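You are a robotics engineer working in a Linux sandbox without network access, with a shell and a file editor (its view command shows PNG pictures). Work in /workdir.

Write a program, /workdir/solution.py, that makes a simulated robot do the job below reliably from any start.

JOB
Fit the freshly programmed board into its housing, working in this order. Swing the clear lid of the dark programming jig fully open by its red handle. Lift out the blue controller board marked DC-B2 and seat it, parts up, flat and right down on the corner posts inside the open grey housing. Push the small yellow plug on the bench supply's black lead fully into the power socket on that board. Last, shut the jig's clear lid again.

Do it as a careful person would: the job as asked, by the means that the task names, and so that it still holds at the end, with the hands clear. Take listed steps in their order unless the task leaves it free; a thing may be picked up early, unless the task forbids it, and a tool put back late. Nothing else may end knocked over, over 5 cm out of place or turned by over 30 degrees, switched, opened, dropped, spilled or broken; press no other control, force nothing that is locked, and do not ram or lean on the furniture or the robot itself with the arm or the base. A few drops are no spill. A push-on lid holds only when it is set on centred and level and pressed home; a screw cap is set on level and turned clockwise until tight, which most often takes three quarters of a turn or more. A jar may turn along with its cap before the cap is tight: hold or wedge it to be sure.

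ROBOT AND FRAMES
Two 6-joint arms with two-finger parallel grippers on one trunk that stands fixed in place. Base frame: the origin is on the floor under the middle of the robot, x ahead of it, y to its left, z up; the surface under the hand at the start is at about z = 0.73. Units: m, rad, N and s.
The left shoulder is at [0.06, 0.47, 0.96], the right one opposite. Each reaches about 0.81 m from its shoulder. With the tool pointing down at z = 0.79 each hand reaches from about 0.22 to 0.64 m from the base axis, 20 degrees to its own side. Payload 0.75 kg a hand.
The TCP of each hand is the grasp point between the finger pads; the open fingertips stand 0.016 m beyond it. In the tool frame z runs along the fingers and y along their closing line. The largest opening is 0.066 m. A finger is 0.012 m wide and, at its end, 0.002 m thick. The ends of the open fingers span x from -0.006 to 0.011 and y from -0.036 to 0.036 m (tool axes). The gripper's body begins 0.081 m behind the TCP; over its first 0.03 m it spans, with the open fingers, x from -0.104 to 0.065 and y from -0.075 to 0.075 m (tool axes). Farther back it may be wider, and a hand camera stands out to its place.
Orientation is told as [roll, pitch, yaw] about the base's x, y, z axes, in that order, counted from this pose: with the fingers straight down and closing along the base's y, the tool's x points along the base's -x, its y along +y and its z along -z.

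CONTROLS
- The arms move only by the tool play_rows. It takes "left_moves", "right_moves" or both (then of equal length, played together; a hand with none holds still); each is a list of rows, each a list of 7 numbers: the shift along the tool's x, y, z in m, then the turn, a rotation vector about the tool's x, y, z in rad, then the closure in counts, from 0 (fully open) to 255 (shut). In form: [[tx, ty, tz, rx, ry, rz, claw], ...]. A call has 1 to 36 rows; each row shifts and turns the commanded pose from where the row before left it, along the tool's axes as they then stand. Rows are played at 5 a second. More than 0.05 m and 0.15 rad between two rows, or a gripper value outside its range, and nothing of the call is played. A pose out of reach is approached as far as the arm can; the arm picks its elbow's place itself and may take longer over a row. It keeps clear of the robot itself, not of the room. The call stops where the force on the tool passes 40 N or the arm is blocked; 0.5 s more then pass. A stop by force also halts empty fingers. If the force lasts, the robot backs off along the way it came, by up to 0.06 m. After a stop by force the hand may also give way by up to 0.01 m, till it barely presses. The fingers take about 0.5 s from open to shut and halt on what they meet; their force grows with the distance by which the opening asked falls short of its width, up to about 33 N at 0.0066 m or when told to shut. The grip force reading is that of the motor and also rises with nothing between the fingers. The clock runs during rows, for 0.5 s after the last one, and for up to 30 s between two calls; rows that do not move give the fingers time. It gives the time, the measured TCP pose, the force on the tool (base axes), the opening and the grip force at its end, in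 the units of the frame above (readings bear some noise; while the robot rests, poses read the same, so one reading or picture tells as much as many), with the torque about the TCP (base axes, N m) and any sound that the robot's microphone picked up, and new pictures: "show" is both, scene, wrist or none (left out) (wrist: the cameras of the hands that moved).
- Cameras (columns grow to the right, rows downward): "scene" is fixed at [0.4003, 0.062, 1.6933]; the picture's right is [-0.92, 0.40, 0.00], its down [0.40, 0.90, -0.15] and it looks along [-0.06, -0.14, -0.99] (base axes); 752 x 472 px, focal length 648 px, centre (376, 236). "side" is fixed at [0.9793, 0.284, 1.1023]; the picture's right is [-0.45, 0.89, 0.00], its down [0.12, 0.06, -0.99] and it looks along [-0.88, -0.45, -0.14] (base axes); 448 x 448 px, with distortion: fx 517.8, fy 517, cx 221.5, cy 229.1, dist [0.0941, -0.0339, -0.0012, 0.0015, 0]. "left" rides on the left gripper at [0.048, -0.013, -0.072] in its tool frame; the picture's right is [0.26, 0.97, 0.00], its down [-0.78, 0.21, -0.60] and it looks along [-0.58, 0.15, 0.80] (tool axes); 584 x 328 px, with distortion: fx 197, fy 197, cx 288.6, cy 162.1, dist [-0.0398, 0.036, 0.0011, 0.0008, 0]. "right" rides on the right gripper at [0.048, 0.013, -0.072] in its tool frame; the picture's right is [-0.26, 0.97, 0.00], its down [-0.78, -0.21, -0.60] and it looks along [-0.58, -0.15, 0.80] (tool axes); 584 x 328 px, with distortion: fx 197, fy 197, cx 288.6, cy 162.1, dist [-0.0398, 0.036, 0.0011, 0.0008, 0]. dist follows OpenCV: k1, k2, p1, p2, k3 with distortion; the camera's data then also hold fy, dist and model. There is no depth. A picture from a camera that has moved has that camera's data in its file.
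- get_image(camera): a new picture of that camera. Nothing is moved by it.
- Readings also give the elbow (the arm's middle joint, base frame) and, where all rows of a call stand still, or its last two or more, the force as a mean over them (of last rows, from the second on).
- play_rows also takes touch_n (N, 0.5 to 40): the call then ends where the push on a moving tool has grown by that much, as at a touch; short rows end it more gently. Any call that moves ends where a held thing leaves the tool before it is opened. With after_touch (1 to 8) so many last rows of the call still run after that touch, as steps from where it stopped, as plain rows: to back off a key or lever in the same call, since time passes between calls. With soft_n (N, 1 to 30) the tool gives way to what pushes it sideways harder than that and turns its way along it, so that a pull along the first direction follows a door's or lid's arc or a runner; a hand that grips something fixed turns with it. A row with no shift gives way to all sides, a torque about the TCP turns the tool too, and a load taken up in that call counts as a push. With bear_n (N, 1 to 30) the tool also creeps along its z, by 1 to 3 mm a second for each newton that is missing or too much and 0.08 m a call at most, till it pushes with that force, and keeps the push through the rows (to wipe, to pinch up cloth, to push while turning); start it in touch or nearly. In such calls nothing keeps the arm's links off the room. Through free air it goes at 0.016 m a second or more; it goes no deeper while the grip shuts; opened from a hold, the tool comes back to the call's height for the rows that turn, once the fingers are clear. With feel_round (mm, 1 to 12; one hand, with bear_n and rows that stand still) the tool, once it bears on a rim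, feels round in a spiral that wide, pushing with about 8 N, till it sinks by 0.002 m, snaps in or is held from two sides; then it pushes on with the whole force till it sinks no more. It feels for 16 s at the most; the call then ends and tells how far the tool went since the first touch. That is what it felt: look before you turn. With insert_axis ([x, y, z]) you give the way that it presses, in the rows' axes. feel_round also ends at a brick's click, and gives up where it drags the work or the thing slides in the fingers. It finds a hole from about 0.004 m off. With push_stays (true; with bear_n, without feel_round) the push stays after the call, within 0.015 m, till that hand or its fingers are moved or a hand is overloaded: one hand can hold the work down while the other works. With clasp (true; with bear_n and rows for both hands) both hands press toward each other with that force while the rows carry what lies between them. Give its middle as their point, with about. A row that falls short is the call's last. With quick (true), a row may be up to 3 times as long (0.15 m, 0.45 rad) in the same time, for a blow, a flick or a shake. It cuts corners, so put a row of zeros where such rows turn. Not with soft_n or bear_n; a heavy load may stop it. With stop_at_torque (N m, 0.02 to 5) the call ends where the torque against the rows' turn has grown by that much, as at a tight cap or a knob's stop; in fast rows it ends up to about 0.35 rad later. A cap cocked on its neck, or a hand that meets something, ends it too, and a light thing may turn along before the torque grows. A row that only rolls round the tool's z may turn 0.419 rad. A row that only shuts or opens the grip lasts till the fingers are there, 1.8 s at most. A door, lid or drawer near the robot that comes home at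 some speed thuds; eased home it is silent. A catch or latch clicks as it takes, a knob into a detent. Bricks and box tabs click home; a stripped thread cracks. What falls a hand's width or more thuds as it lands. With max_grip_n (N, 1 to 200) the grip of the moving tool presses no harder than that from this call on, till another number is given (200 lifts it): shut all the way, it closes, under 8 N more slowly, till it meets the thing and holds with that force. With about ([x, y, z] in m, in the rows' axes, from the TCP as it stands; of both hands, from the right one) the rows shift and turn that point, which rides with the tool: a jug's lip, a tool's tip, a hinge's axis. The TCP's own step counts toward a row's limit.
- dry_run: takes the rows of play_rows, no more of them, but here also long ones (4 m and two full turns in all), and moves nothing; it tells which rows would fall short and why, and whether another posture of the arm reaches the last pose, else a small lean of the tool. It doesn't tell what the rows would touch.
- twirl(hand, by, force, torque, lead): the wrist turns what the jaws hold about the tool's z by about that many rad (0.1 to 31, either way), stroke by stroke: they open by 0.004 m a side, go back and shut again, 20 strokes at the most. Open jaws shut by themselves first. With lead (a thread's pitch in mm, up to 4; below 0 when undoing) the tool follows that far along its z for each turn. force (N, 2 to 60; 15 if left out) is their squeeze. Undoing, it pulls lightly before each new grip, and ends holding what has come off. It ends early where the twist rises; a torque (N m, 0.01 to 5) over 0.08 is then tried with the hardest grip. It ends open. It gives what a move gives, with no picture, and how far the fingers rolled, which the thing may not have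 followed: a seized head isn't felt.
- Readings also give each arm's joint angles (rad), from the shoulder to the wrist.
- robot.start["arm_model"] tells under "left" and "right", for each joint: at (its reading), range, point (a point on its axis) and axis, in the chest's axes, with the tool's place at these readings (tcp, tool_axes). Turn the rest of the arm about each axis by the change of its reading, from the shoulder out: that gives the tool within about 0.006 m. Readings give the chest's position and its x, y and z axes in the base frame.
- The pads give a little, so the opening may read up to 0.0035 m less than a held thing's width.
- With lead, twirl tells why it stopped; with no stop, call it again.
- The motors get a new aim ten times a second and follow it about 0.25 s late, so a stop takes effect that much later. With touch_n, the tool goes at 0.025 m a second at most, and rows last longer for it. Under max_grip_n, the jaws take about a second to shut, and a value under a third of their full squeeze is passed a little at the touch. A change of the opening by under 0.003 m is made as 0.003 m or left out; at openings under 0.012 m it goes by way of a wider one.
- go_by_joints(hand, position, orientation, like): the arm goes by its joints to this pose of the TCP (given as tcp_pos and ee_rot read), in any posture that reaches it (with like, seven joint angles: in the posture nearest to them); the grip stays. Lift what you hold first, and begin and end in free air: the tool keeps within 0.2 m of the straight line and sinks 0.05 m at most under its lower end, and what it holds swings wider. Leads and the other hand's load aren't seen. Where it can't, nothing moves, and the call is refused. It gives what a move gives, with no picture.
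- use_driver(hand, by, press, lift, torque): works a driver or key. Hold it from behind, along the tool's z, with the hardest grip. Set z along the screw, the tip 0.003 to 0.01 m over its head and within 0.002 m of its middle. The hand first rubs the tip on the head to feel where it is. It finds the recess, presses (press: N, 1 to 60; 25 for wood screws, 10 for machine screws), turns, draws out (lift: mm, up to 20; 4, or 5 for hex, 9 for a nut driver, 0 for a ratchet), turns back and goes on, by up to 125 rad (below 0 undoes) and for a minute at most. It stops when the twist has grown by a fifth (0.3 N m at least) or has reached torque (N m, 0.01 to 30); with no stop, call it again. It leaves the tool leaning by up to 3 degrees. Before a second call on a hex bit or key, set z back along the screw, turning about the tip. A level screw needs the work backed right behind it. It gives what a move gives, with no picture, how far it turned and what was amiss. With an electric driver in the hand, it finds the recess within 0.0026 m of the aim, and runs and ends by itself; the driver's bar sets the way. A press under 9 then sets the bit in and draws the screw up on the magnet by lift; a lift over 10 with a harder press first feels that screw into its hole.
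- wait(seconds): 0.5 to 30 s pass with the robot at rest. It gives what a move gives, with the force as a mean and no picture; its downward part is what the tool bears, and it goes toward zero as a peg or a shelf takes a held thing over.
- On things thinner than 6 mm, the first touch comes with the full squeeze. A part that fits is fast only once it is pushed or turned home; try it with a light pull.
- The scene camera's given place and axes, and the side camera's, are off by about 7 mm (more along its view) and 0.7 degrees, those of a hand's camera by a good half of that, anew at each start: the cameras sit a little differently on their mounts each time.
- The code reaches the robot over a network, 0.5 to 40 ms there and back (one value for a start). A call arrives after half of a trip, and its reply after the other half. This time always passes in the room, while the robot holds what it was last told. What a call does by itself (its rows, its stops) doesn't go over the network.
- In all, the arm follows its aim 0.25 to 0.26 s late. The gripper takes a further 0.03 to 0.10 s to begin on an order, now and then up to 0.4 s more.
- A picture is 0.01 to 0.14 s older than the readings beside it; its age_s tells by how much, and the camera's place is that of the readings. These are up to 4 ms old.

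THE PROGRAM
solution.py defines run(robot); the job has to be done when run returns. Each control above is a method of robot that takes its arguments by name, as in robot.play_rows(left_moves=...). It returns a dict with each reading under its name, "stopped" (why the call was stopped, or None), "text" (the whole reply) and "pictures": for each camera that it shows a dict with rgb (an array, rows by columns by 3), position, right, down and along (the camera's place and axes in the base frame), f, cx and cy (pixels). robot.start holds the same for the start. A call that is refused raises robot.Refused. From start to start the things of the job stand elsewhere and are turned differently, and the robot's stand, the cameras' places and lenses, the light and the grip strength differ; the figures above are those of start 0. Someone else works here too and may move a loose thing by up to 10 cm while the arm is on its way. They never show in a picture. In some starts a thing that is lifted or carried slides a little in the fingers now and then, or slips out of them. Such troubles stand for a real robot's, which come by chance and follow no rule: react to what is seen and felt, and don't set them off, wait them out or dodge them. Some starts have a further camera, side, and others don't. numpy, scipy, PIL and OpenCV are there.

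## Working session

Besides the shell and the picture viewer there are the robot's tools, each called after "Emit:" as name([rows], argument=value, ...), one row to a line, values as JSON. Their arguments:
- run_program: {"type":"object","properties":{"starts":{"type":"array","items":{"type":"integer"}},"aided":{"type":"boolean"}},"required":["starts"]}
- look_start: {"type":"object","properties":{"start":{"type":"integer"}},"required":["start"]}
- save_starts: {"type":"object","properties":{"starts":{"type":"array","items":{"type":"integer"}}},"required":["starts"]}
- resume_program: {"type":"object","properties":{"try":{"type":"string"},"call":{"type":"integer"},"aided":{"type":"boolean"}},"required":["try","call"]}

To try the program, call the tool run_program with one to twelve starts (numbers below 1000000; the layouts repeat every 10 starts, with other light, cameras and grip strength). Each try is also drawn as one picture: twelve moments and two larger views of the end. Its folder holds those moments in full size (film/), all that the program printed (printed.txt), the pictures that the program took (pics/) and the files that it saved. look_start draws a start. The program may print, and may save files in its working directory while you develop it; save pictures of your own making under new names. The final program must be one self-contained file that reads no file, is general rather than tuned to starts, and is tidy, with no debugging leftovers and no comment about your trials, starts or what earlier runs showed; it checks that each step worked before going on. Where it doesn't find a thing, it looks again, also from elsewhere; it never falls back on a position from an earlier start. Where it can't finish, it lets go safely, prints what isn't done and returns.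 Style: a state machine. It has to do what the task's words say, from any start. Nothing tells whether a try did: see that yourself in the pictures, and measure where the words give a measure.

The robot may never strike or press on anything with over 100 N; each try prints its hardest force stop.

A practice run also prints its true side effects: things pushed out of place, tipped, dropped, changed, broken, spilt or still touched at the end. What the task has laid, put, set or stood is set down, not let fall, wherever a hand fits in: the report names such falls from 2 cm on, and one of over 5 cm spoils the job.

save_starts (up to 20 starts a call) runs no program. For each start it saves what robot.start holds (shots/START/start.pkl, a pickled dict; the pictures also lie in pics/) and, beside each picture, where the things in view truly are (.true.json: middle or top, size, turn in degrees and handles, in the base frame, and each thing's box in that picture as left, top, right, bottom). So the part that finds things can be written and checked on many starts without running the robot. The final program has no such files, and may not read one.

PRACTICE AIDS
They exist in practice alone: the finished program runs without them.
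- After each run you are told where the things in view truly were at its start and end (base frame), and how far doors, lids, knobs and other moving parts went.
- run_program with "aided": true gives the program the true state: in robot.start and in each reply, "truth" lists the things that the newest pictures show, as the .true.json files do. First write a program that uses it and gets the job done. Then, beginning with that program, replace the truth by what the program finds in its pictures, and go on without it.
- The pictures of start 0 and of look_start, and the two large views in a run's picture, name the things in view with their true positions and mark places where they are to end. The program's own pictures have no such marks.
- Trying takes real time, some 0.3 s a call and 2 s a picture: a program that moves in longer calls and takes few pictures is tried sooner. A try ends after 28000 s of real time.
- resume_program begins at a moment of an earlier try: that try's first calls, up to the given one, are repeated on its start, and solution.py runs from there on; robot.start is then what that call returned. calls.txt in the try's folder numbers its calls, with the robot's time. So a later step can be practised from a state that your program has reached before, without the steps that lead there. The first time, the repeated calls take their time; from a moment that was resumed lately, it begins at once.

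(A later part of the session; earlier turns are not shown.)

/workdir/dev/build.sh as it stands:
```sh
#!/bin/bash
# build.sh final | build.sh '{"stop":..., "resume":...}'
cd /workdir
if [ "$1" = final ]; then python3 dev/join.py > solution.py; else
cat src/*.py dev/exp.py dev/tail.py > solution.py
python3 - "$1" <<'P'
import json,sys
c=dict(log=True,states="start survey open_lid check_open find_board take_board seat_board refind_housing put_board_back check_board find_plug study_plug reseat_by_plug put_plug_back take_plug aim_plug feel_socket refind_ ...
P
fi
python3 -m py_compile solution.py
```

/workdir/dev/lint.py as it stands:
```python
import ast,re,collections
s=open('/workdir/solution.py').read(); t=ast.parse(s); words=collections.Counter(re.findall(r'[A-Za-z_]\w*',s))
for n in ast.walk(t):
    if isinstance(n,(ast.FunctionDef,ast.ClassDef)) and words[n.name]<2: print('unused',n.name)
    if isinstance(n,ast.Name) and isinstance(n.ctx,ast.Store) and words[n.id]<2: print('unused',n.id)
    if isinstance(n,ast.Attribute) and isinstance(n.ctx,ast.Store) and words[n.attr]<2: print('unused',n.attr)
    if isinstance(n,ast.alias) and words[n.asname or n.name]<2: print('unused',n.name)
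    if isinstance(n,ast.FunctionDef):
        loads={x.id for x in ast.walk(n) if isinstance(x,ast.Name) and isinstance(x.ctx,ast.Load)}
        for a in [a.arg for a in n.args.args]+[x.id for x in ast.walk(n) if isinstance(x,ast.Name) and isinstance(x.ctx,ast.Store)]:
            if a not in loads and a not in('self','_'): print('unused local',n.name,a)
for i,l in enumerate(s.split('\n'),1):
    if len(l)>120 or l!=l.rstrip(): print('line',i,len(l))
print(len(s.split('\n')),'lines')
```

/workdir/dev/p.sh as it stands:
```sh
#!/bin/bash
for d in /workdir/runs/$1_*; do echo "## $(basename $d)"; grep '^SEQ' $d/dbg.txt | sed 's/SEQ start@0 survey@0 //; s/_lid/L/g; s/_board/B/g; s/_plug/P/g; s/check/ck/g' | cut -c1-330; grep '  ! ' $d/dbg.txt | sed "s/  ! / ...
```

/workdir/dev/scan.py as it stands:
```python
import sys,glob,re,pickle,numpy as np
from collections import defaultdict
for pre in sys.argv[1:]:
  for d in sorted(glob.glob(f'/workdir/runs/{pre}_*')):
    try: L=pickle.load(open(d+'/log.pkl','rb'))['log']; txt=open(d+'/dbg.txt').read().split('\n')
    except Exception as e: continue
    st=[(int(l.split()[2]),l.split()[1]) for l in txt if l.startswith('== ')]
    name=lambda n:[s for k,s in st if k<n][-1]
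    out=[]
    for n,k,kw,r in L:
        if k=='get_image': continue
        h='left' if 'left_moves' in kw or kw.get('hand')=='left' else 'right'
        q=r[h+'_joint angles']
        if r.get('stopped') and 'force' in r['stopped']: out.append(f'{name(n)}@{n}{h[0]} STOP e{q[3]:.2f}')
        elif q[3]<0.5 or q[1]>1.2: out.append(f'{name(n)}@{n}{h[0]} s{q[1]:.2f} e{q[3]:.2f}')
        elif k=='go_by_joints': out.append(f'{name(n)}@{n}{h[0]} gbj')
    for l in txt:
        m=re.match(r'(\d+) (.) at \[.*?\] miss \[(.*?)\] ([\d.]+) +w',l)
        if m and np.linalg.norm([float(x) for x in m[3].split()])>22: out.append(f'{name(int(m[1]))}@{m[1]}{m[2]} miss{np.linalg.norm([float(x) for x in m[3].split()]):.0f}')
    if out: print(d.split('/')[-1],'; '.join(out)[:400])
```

Emit:
run_program(starts=[504,513,516,526,518,517], aided=true)

```text
start 504: the program ran to its end; ended at 316 s after 156 calls; force stops 0; side effects: none; picture: runs/047_start504/film.png
truly, at the start (base frame, m): programming jig lid middle [0.487, 0.036, 0.843], turned to -0.0 degrees (shut 0.0, open 95.0); controller board middle [0.484, 0.039, 0.823], turned -135.0 degrees; controller housing top [0.375, -0.12, 0.741], turned -135.0 degrees; supply lead plug middle [0.433, -0.291, 0.748], turned -3.0 degrees; programming jig power button middle [0.367, 0.038, 0.758], slid to -0.0 (shut 0.0, open 0.002); firmware dial middle [0.396, 0.078, 0.76], turned to 0.0 degrees (shut 0.0, open 90.0); jig spring pins middle [0.484, 0.039, 0.813], slid to 0.0012 (shut 0.0, open 0.001); controller housing middle [0.375, -0.12, 0.746], turned -135.0 degrees; jig test key middle [0.45, 0.121, 0.75], slid to -0.0 (shut 0.0, open 0.002); programming jig middle [0.491, 0.032, 0.788],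 turned -135.0 degrees; jig program key middle [0.477, 0.148, 0.75], slid to -0.0 (shut 0.0, open 0.002); housing cover middle [0.12, -0.262, 0.734], turned -135.0 degrees; memory chip middle [0.365, -0.314, 0.734], turned -138.0 degrees; memory chip middle [0.333, -0.346, 0.734], turned -135.0 degrees; memory chip middle [0.301, -0.378, 0.734], turned -132.0 degrees; programming jig cord middle [0.537, -0.094, 0.746]
truly, at the end (base frame, m): programming jig lid middle [0.486, 0.037, 0.843], turned to -0.0 degrees (shut 0.0, open 95.0); controller board middle [0.377, -0.118, 0.747], turned -135.0 degrees; controller housing top [0.375, -0.12, 0.741], turned -135.0 degrees; supply lead plug middle [0.399, -0.099, 0.772], turned -48.0 degrees; memory chip middle [0.333, -0.346, 0.734], turned -135.0 degrees; memory chip middle [0.301, -0.378, 0.734], turned -132.0 degrees; memory chip middle [0.365, -0.314, 0.734], turned -138.0 degrees; terminal screwdriver middle [0.409, -0.381, 0.738], turned -140.0 degrees; lithium cell middle [0.218, -0.464, 0.739], turned -133.0 degrees; lithium cell middle [0.183, -0.428, 0.739], turned -131.0 degrees; chip erase key middle [0.448, -0.479, 0.762], slid to -0.0 (shut 0.0, open 0.002); chip write key middle [0.473, -0.453, 0.762], slid to -0.0 (shut 0.0, open 0.002); lithium cell middle [0.25, -0.496, 0.739], turned -135.0 degrees; charger start key middle [0.358, -0.569, 0.76], slid to -0.0 (shut 0.0, open 0.002); chip socket lever middle [0.51, -0.547, 0.814], turned to 85.0 degrees (shut 0.0, open 85.0); housing cover middle [0.12, -0.262, 0.734], turned -135.0 degrees
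truly, parts that move: programming jig lid turns from 0 (shut) to 95 (open) degrees: -0 at the start, -0 to 95 on the way, -0 at the end; programming jig power button slides from 0 (shut) to 2 (open) mm: -0 at the start, -0 to -0 on the way, -0 at the end; firmware dial turns from 0 (shut) to 90 (open) degrees: 0 at the start, 0 to 0 on the way, 0 at the end; jig spring pins slides from 0 (shut) to 1 (open) mm: 1.2 at the start, -0 to 1.2 on the way, -0 at the end; jig test key slides from 0 (shut) to 2 (open) mm: -0 at the start, -0 to -0 on the way, -0 at the end; jig program key slides from 0 (shut) to 2 (open) mm: -0 at the start, -0 to -0 on the way, -0 at the end; chip erase key slides from 0 (shut) to 2 (open) mm: -0 at the start, -0 to -0 on the way, -0 at the end; chip write key slides from 0 (shut) to 2 (open) mm: -0 at the start, -0 to -0 on the way, -0 at the end

start 513: the program ran to its end; ended at 358 s after 174 calls; force stops 0; side effects: none; picture: runs/047_start513/film.png
truly, at the start (base frame, m): programming jig lid middle [0.452, 0.001, 0.843], turned to -0.0 degrees (shut 0.0, open 95.0); controller board middle [0.449, 0.004, 0.823], turned -135.0 degrees; controller housing top [0.339, -0.156, 0.741], turned -135.0 degrees; supply lead plug middle [0.44, -0.271, 0.748], turned -122.0 degrees; jig spring pins middle [0.449, 0.004, 0.813], slid to 0.0012 (shut 0.0, open 0.001); controller housing middle [0.339, -0.156, 0.746], turned -135.0 degrees; firmware dial middle [0.36, 0.043, 0.76], turned to 0.0 degrees (shut 0.0, open 90.0); memory chip middle [0.33, -0.349, 0.734], turned -138.0 degrees; programming jig power button middle [0.332, 0.003, 0.758], slid to -0.0 (shut 0.0, open 0.002); programming jig plug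 middle [0.523, -0.198, 0.751], turned -135.0 degrees; memory chip middle [0.298, -0.381, 0.734], turned -135.0 degrees; terminal screwdriver middle [0.373, -0.416, 0.738], turned -140.0 degrees; jig test key middle [0.415, 0.086, 0.75], slid to -0.0 (shut 0.0, open 0.002); programming jig cord middle [0.501, -0.129, 0.746]; programming jig middle [0.456, -0.004, 0.788], turned -135.0 degrees; memory chip middle [0.266, -0.413, 0.734], turned -132.0 degrees
truly, at the end (base frame, m): programming jig lid middle [0.451, 0.002, 0.843], turned to -0.0 degrees (shut 0.0, open 95.0); controller board middle [0.34, -0.152, 0.747], turned -135.0 degrees; controller housing top [0.34, -0.154, 0.741], turned -135.0 degrees; supply lead plug middle [0.363, -0.132, 0.772], turned -160.0 degrees; memory chip middle [0.298, -0.381, 0.734], turned -135.0 degrees; memory chip middle [0.33, -0.349, 0.734], turned -138.0 degrees; memory chip middle [0.266, -0.413, 0.734], turned -132.0 degrees; terminal screwdriver middle [0.373, -0.416, 0.738], turned -140.0 degrees; chip write key middle [0.438, -0.489, 0.762], slid to -0.0 (shut 0.0, open 0.002); chip erase key middle [0.412, -0.514, 0.762], slid to -0.0 (shut 0.0, open 0.002); chip socket lever middle [0.475, -0.583, 0.814], turned to 85.0 degrees (shut 0.0, open 85.0); lithium cell middle [0.183, -0.499, 0.739], turned -133.0 degrees; lithium cell middle [0.148, -0.464, 0.739], turned -131.0 degrees; lithium cell middle [0.215, -0.531, 0.739], turned -135.0 degrees; charger start key middle [0.322, -0.604, 0.76], slid to -0.0 (shut 0.0, open 0.002); chip socket jaw middle [0.467, -0.552, 0.77], slid to 0.0034 (shut 0.0, open 0.003)
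truly, parts that move: programming jig lid turns from 0 (shut) to 95 (open) degrees: -0 at the start, -0 to 95 on the way, -0 at the end; jig spring pins slides from 0 (shut) to 1 (open) mm: 1.2 at the start, -0 to 1.2 on the way, -0 at the end; firmware dial turns from 0 (shut) to 90 (open) degrees: 0 at the start, 0 to 0 on the way, 0 at the end; programming jig power button slides from 0 (shut) to 2 (open) mm: -0 at the start, -0 to -0 on the way, -0 at the end; jig test key slides from 0 (shut) to 2 (open) mm: -0 at the start, -0 to -0 on the way, -0 at the end; chip write key slides from 0 (shut) to 2 (open) mm: -0 at the start, -0 to -0 on the way, -0 at the end; chip erase key slides from 0 (shut) to 2 (open) mm: -0 at the start, -0 to -0 on the way, -0 at the end; chip socket lever turns from 0 (shut) to 85 (open) degrees: 85 at the start, 85 to 85 on the way, 85 at the end

start 516: the program ran to its end; ended at 326 s after 159 calls; force stops 0; side effects: none; picture: runs/047_start516/film.png
truly, at the start (base frame, m): programming jig lid middle [0.558, 0.036, 0.843], turned to -0.0 degrees (shut 0.0, open 95.0); controller board middle [0.555, 0.039, 0.823], turned -135.0 degrees; controller housing top [0.445, -0.12, 0.741], turned -135.0 degrees; supply lead plug middle [0.558, -0.238, 0.748], turned -11.0 degrees; controller housing middle [0.445, -0.12, 0.746], turned -135.0 degrees; programming jig power button middle [0.438, 0.038, 0.758], slid to -0.0 (shut 0.0, open 0.002); housing cover middle [0.191, -0.262, 0.734], turned -135.0 degrees; firmware dial middle [0.466, 0.078, 0.76], turned to 0.0 degrees (shut 0.0, open 90.0); memory chip middle [0.436, -0.314, 0.734], turned -138.0 degrees; memory chip middle [0.404, -0.346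, 0.734], turned -135.0 degrees; memory chip middle [0.372, -0.378, 0.734], turned -132.0 degrees; jig test key middle [0.521, 0.121, 0.75], slid to -0.0 (shut 0.0, open 0.002); lithium cell middle [0.254, -0.428, 0.739], turned -131.0 degrees; programming jig middle [0.562, 0.032, 0.788], turned -135.0 degrees; jig program key middle [0.548, 0.148, 0.75], slid to -0.0 (shut 0.0, open 0.002); terminal screwdriver middle [0.48, -0.381, 0.738], turned -140.0 degrees
truly, at the end (base frame, m): programming jig lid middle [0.56, 0.037, 0.843], turned to -0.0 degrees (shut 0.0, open 95.0); controller board middle [0.449, -0.117, 0.747], turned -137.0 degrees; controller housing top [0.449, -0.12, 0.741], turned -137.0 degrees; supply lead plug middle [0.473, -0.098, 0.772], turned -53.0 degrees; memory chip middle [0.372, -0.378, 0.734], turned -132.0 degrees; lithium cell middle [0.254, -0.428, 0.739], turned -131.0 degrees; memory chip middle [0.404, -0.346, 0.734], turned -135.0 degrees; lithium cell middle [0.289, -0.464, 0.739], turned -133.0 degrees; memory chip middle [0.436, -0.314, 0.734], turned -138.0 degrees; lithium cell middle [0.321, -0.496, 0.739], turned -135.0 degrees; housing cover middle [0.191, -0.262, 0.734], turned -135.0 degrees; terminal screwdriver middle [0.48, -0.381, 0.738], turned -140.0 degrees; chip erase key middle [0.518, -0.479, 0.762], slid to -0.0 (shut 0.0, open 0.002); charger start key middle [0.429, -0.569, 0.76], slid to -0.0 (shut 0.0, open 0.002); chip write key middle [0.544, -0.453, 0.762], slid to -0.0 (shut 0.0, open 0.002); charger storage key middle [0.393, -0.604, 0.76], slid to -0.0 (shut 0.0, open 0.002)
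truly, parts that move: programming jig lid turns from 0 (shut) to 95 (open) degrees: -0 at the start, -0 to 95 on the way, -0 at the end; programming jig power button slides from 0 (shut) to 2 (open) mm: -0 at the start, -0 to -0 on the way, -0 at the end; firmware dial turns from 0 (shut) to 90 (open) degrees: 0 at the start, 0 to 0 on the way, 0 at the end; jig test key slides from 0 (shut) to 2 (open) mm: -0 at the start, -0 to -0 on the way, -0 at the end; jig program key slides from 0 (shut) to 2 (open) mm: -0 at the start, -0 to -0 on the way, -0 at the end; chip erase key slides from 0 (shut) to 2 (open) mm: -0 at the start, -0 to -0 on the way, -0 at the end; charger start key slides from 0 (shut) to 2 (open) mm: -0 at the start, -0 to -0 on the way, -0 at the end; chip write key slides from 0 (shut) to 2 (open) mm: -0 at the start, -0 to -0 on the way, -0 at the end

start 526: the program ran to its end; ended at 320 s after 157 calls; force stops 0; side effects: none; picture: runs/047_start526/film.png
truly, at the start (base frame, m): programming jig lid middle [0.558, 0.036, 0.843], turned to -0.0 degrees (shut 0.0, open 95.0); controller board middle [0.555, 0.039, 0.823], turned -135.0 degrees; controller housing top [0.445, -0.12, 0.741], turned -135.0 degrees; supply lead plug middle [0.558, -0.238, 0.748], turned -11.0 degrees; controller housing middle [0.445, -0.12, 0.746], turned -135.0 degrees; programming jig power button middle [0.438, 0.038, 0.758], slid to -0.0 (shut 0.0, open 0.002); housing cover middle [0.191, -0.262, 0.734], turned -135.0 degrees; firmware dial middle [0.466, 0.078, 0.76], turned to 0.0 degrees (shut 0.0, open 90.0); memory chip middle [0.436, -0.314, 0.734], turned -138.0 degrees; memory chip middle [0.404, -0.346, 0.734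], turned -135.0 degrees; memory chip middle [0.372, -0.378, 0.734], turned -132.0 degrees; jig test key middle [0.521, 0.121, 0.75], slid to -0.0 (shut 0.0, open 0.002); lithium cell middle [0.254, -0.428, 0.739], turned -131.0 degrees; programming jig middle [0.562, 0.032, 0.788], turned -135.0 degrees; jig program key middle [0.548, 0.148, 0.75], slid to -0.0 (shut 0.0, open 0.002); terminal screwdriver middle [0.48, -0.381, 0.738], turned -140.0 degrees
truly, at the end (base frame, m): programming jig lid middle [0.558, 0.037, 0.843], turned to -0.0 degrees (shut 0.0, open 95.0); controller board middle [0.449, -0.121, 0.747], turned -136.0 degrees; controller housing top [0.447, -0.12, 0.741], turned -136.0 degrees; supply lead plug middle [0.472, -0.101, 0.772], turned -47.0 degrees; lithium cell middle [0.254, -0.428, 0.739], turned -131.0 degrees; memory chip middle [0.372, -0.378, 0.734], turned -132.0 degrees; lithium cell middle [0.289, -0.464, 0.739], turned -133.0 degrees; memory chip middle [0.404, -0.346, 0.734], turned -135.0 degrees; lithium cell middle [0.321, -0.496, 0.739], turned -135.0 degrees; memory chip middle [0.436, -0.314, 0.734], turned -138.0 degrees; housing cover middle [0.191, -0.262, 0.734], turned -135.0 degrees; terminal screwdriver middle [0.48, -0.381, 0.738], turned -140.0 degrees; charger start key middle [0.429, -0.569, 0.76], slid to -0.0 (shut 0.0, open 0.002); chip erase key middle [0.518, -0.479, 0.762], slid to -0.0 (shut 0.0, open 0.002); key fob middle [0.173, -0.538, 0.733], turned -120.0 degrees; chip write key middle [0.544, -0.453, 0.762], slid to -0.0 (shut 0.0, open 0.002)
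truly, parts that move: programming jig lid turns from 0 (shut) to 95 (open) degrees: -0 at the start, -0 to 95 on the way, -0 at the end; programming jig power button slides from 0 (shut) to 2 (open) mm: -0 at the start, -0 to -0 on the way, -0 at the end; firmware dial turns from 0 (shut) to 90 (open) degrees: 0 at the start, 0 to 0 on the way, 0 at the end; jig test key slides from 0 (shut) to 2 (open) mm: -0 at the start, -0 to -0 on the way, -0 at the end; jig program key slides from 0 (shut) to 2 (open) mm: -0 at the start, -0 to -0 on the way, -0 at the end; chip erase key slides from 0 (shut) to 2 (open) mm: -0 at the start, -0 to -0 on the way, -0 at the end; charger start key slides from 0 (shut) to 2 (open) mm: -0 at the start, -0 to -0 on the way, -0 at the end; chip write key slides from 0 (shut) to 2 (open) mm: -0 at the start, -0 to -0 on the way, -0 at the end

start 518: the program ran to its end; ended at 322 s after 157 calls; force stops 0; side effects: none; picture: runs/047_start518/film.png
truly, at the start (base frame, m): programming jig lid middle [0.487, 0.036, 0.843], turned to -0.0 degrees (shut 0.0, open 95.0); controller board middle [0.484, 0.039, 0.823], turned -135.0 degrees; controller housing top [0.375, -0.12, 0.741], turned -135.0 degrees; supply lead plug middle [0.417, -0.246, 0.748], turned -105.0 degrees; programming jig power button middle [0.367, 0.038, 0.758], slid to -0.0 (shut 0.0, open 0.002); firmware dial middle [0.396, 0.078, 0.76], turned to 0.0 degrees (shut 0.0, open 90.0); controller housing middle [0.375, -0.12, 0.746], turned -135.0 degrees; jig test key middle [0.45, 0.121, 0.75], slid to -0.0 (shut 0.0, open 0.002); programming jig middle [0.491, 0.032, 0.788], turned -135.0 degrees; jig program key middle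 [0.477, 0.148, 0.75], slid to -0.0 (shut 0.0, open 0.002); housing cover middle [0.12, -0.262, 0.734], turned -135.0 degrees; memory chip middle [0.365, -0.314, 0.734], turned -138.0 degrees; memory chip middle [0.333, -0.346, 0.734], turned -135.0 degrees; programming jig cord middle [0.536, -0.094, 0.745]; memory chip middle [0.301, -0.378, 0.734], turned -132.0 degrees; programming jig plug middle [0.558, -0.163, 0.751], turned -135.0 degrees
truly, at the end (base frame, m): programming jig lid middle [0.487, 0.037, 0.843], turned to -0.0 degrees (shut 0.0, open 95.0); controller board middle [0.376, -0.116, 0.747], turned -136.0 degrees; controller housing top [0.375, -0.118, 0.741], turned -136.0 degrees; supply lead plug middle [0.399, -0.097, 0.772], turned -81.0 degrees; memory chip middle [0.333, -0.346, 0.734], turned -135.0 degrees; memory chip middle [0.301, -0.378, 0.734], turned -132.0 degrees; memory chip middle [0.365, -0.314, 0.734], turned -138.0 degrees; terminal screwdriver middle [0.409, -0.381, 0.738], turned -140.0 degrees; chip erase key middle [0.448, -0.479, 0.762], slid to -0.0 (shut 0.0, open 0.002); lithium cell middle [0.218, -0.464, 0.739], turned -133.0 degrees; lithium cell middle [0.183, -0.428, 0.739], turned -131.0 degrees; chip write key middle [0.473, -0.453, 0.762], slid to -0.0 (shut 0.0, open 0.002); lithium cell middle [0.25, -0.496, 0.739], turned -135.0 degrees; chip socket lever middle [0.51, -0.547, 0.814], turned to 85.0 degrees (shut 0.0, open 85.0); charger start key middle [0.358, -0.569, 0.76], slid to -0.0 (shut 0.0, open 0.002); chip socket jaw middle [0.502, -0.516, 0.77], slid to 0.0034 (shut 0.0, open 0.003)
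truly, parts that move: programming jig lid turns from 0 (shut) to 95 (open) degrees: -0 at the start, -0 to 95 on the way, -0 at the end; programming jig power button slides from 0 (shut) to 2 (open) mm: -0 at the start, -0 to -0 on the way, -0 at the end; firmware dial turns from 0 (shut) to 90 (open) degrees: 0 at the start, 0 to 0 on the way, 0 at the end; jig test key slides from 0 (shut) to 2 (open) mm: -0 at the start, -0 to -0 on the way, -0 at the end; jig program key slides from 0 (shut) to 2 (open) mm: -0 at the start, -0 to -0 on the way, -0 at the end; chip erase key slides from 0 (shut) to 2 (open) mm: -0 at the start, -0 to -0 on the way, -0 at the end; chip write key slides from 0 (shut) to 2 (open) mm: -0 at the start, -0 to -0 on the way, -0 at the end; charger start key slides from 0 (shut) to 2 (open) mm: -0 at the start, -0 to -0 on the way, -0 at the end

start 517: the program ran to its end; ended at 345 s after 166 calls; force stops 0; side effects: none; picture: runs/047_start517/film.png
truly, at the start (base frame, m): programming jig lid middle [0.522, 0.072, 0.843], turned to -0.0 degrees (shut 0.0, open 95.0); controller board middle [0.52, 0.074, 0.823], turned -135.0 degrees; controller housing top [0.41, -0.085, 0.741], turned -135.0 degrees; supply lead plug middle [0.548, -0.312, 0.748], turned -66.0 degrees; programming jig power button middle [0.403, 0.074, 0.758], slid to -0.0 (shut 0.0, open 0.002); firmware dial middle [0.431, 0.114, 0.76], turned to 0.0 degrees (shut 0.0, open 90.0); controller housing middle [0.41, -0.085, 0.746], turned -135.0 degrees; housing cover middle [0.156, -0.226, 0.734], turned -135.0 degrees; jig test key middle [0.485, 0.157, 0.75], slid to -0.0 (shut 0.0, open 0.002); programming jig middle [0.527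, 0.067, 0.788], turned -135.0 degrees; memory chip middle [0.4, -0.279, 0.734], turned -138.0 degrees; memory chip middle [0.368, -0.31, 0.734], turned -135.0 degrees; memory chip middle [0.337, -0.342, 0.734], turned -132.0 degrees
truly, at the end (base frame, m): programming jig lid middle [0.522, 0.075, 0.843], turned to -0.0 degrees (shut 0.0, open 95.0); controller board middle [0.412, -0.082, 0.747], turned -135.0 degrees; controller housing top [0.411, -0.084, 0.741], turned -135.0 degrees; supply lead plug middle [0.435, -0.062, 0.772], turned -84.0 degrees; lithium cell middle [0.218, -0.393, 0.739], turned -131.0 degrees; memory chip middle [0.337, -0.342, 0.734], turned -132.0 degrees; lithium cell middle [0.254, -0.428, 0.739], turned -133.0 degrees; memory chip middle [0.368, -0.31, 0.734], turned -135.0 degrees; lithium cell middle [0.286, -0.46, 0.739], turned -135.0 degrees; memory chip middle [0.4, -0.279, 0.734], turned -138.0 degrees; charger start key middle [0.393, -0.533, 0.76], slid to -0.0 (shut 0.0, open 0.002); housing cover middle [0.156, -0.226, 0.734], turned -135.0 degrees; chip erase key middle [0.483, -0.443, 0.762], slid to -0.0 (shut 0.0, open 0.002); terminal screwdriver middle [0.444, -0.346, 0.738], turned -140.0 degrees; charger storage key middle [0.358, -0.569, 0.76], slid to -0.0 (shut 0.0, open 0.002); chip write key middle [0.508, -0.418, 0.762], slid to -0.0 (shut 0.0, open 0.002)
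truly, parts that move: programming jig lid turns from 0 (shut) to 95 (open) degrees: -0 at the start, -0 to 95 on the way, -0 at the end; programming jig power button slides from 0 (shut) to 2 (open) mm: -0 at the start, -0 to -0 on the way, -0 at the end; firmware dial turns from 0 (shut) to 90 (open) degrees: 0 at the start, 0 to 0 on the way, 0 at the end; jig test key slides from 0 (shut) to 2 (open) mm: -0 at the start, -0 to -0 on the way, -0 at the end; chip erase key slides from 0 (shut) to 2 (open) mm: -0 at the start, -0 to -0 on the way, -0 at the end; charger start key slides from 0 (shut) to 2 (open) mm: -0 at the start, -0 to -0 on the way, -0 at the end; chip write key slides from 0 (shut) to 2 (open) mm: -0 at the start, -0 to -0 on the way, -0 at the end; charger storage key slides from 0 (shut) to 2 (open) mm: -0 at the start, -0 to -0 on the way, -0 at the end
```

```bash
cd /workdir && dev/p.sh 047; python3 dev/scan.py 047; grep -h "sits" runs/047_*/dbg.txt | sed 's/  */ /g'; grep -h '^scores' runs/047_start51[36]/dbg.txt | cut -c1-700; cp -r src dev/src_047; dev/build.sh final && python3 dev/lint.py && cp solution.py dev/final_048.py && md5sum solution.py
```

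```text
## 047_start504
openL@4 ck_open@40 takeB@46 seatB@61 ckB@80 findP@86 studyP@88 takeP@94 aimP@107 feel_socket@116 pushP@116 ckP@123 shutL@128 ck_shut@152 finish@155
119 'snap';149 'click';

END board [-2.8 0. 1. ] t 0 plug [-1. -0.1 25. ] t 0 done 4 665s
## 047_start513
openL@4 ck_open@42 takeB@48 seatB@62 ckB@84 findP@90 studyP@92 takeP@98 aimP@110 feel_socket@120 aimP@121 feel_socket@131 pushP@131 ckP@142 shutL@147 ck_shut@170 finish@173
138 'snap';166 'click';

END board [-1.4 -1.4 1. ] t 0 plug [ 0.4 -0.1 25. ] t 0 done 4 814s
## 047_start516
openL@4 ck_open@40 takeB@46 seatB@62 ckB@83 findP@89 studyP@91 takeP@97 aimP@108 feel_socket@122 pushP@122 ckP@127 shutL@132 ck_shut@155 finish@158
123 'snap';151 'click';

END board [-2. -2.2 1. ] t 0 plug [ 0.5 -0.5 25. ] t 0 done 4 687s
## 047_start517
openL@4 ck_open@43 takeB@49 seatB@65 ckB@88 findP@94 studyP@96 takeP@102 aimP@116 feel_socket@130 pushP@130 ckP@136 shutL@141 ck_shut@162 finish@165
132 'snap';158 'click';

END board [-2.1 -0.7 1. ] t 0 plug [ 0.4 -0.1 25. ] t 0 done 4 716s
## 047_start518
openL@4 ck_open@41 takeB@47 seatB@61 ckB@86 findP@92 studyP@94 takeP@100 aimP@111 feel_socket@121 pushP@121 ckP@126 shutL@131 ck_shut@153 finish@156
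122 'snap';150 'click';

END board [-2.1 -0.7 1. ] t 0 plug [-0.3 -0.3 25. ] t 0 done 4 656s
## 047_start526
openL@4 ck_open@41 takeB@47 seatB@64 ckB@85 findP@91 studyP@93 takeP@99 aimP@110 feel_socket@121 pushP@121 ckP@125 shutL@130 ck_shut@153 finish@156
121 'snap';150 'click';

END board [-0.7 2.1 1. ] t 0 plug [ 0.4 0.4 25. ] t 0 done 4 658s
 sits [0.9 0.2 0.8] zmax 1.3 xymax 1.0 2
 sits [ 2.8 -0.5 0.7] zmax 1.3 xymax 2.8 2
 sits [1.6 0.8 0.7] zmax 1.9 xymax 1.7 2
 sits [2.3 1.9 0.7] zmax 1.1 xymax 2.3 2
 sits [ 1.2 -1.4 0.8] zmax 0.9 xymax 2.4 2
 sits [2.6 1.2 0.8] zmax 1.2 xymax 2.7 2
 sits [ 2.1 -0.3 0.1] zmax 1.2 xymax 2.3 2
 sits [2.9 0.5 0.6] zmax 1.5 xymax 3.0 2
 sits [1.2 1.2 1.3] zmax 2.1 xymax 1.5 2
 sits [2.6 0.8 0.9] zmax 1.5 xymax 2.7 2
 sits [ 0.6 -2.2 0.3] zmax 0.6 xymax 2.3 2
 sits [ 1.6 -2.1 0.5] zmax 0.7 xymax 2.4 2
scores 0:0.95/0.95/0.95 0:0.90/0.90/0.90 3:0.87 4:0.87 6:0.73 9:0.73 18:0.99 20:0.98 22:0.86 47:0.91 48:0.87 50:0.94/0.88 54:0.85 57:0.83 59:0.80 60:0.80 63:0.89 67:0.89/0.94 70:0.87/0.94 72:0.86/0.94 77:0.84/0.75 79:0.83/0.61 88:0.83/0.91 90:0.86/0.92 94:0.84 96:0.91 98:0.81 102:0.94 104:0.84 106:0.82 108:0.77 113:0.63/0.90 115:0.64/0.86 117:0.62/0.83 123:0.84/0.90 126:0.88/0.88 128:0.93/0.84 145:0.79/0.84/0.95 147:0.83/0.85/0.96 149:0.91 152:0.90 154:0.85 156:0.67 173:0.92
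scores 0:0.97/0.97/0.97 0:0.89/0.89/0.66 3:0.91 4:0.92 6:0.72 9:0.71 16:0.96 18:0.94 20:0.92 45:0.92 46:0.92 48:0.93/0.88 52:0.85 56:0.83 58:0.80 60:0.82 63:0.89 67:0.91/0.91 69:0.89/0.91 71:0.89/0.96 73:0.83/0.79 77:0.84/0.75 87:0.81/0.91 89:0.88/0.91 93:0.88 95:0.95 97:0.97 100:0.88 102:0.92 104:0.91 106:0.91 110:0.75/0.89 112:0.74/0.88 117:0.73/0.91 130:0.81/0.85/0.98 132:0.86/0.80/0.97 134:0.92 137:0.47 139:0.88 141:0.99 158:0.88
1665 lines
bc07187a33ee07be500749569a417066  solution.py
```

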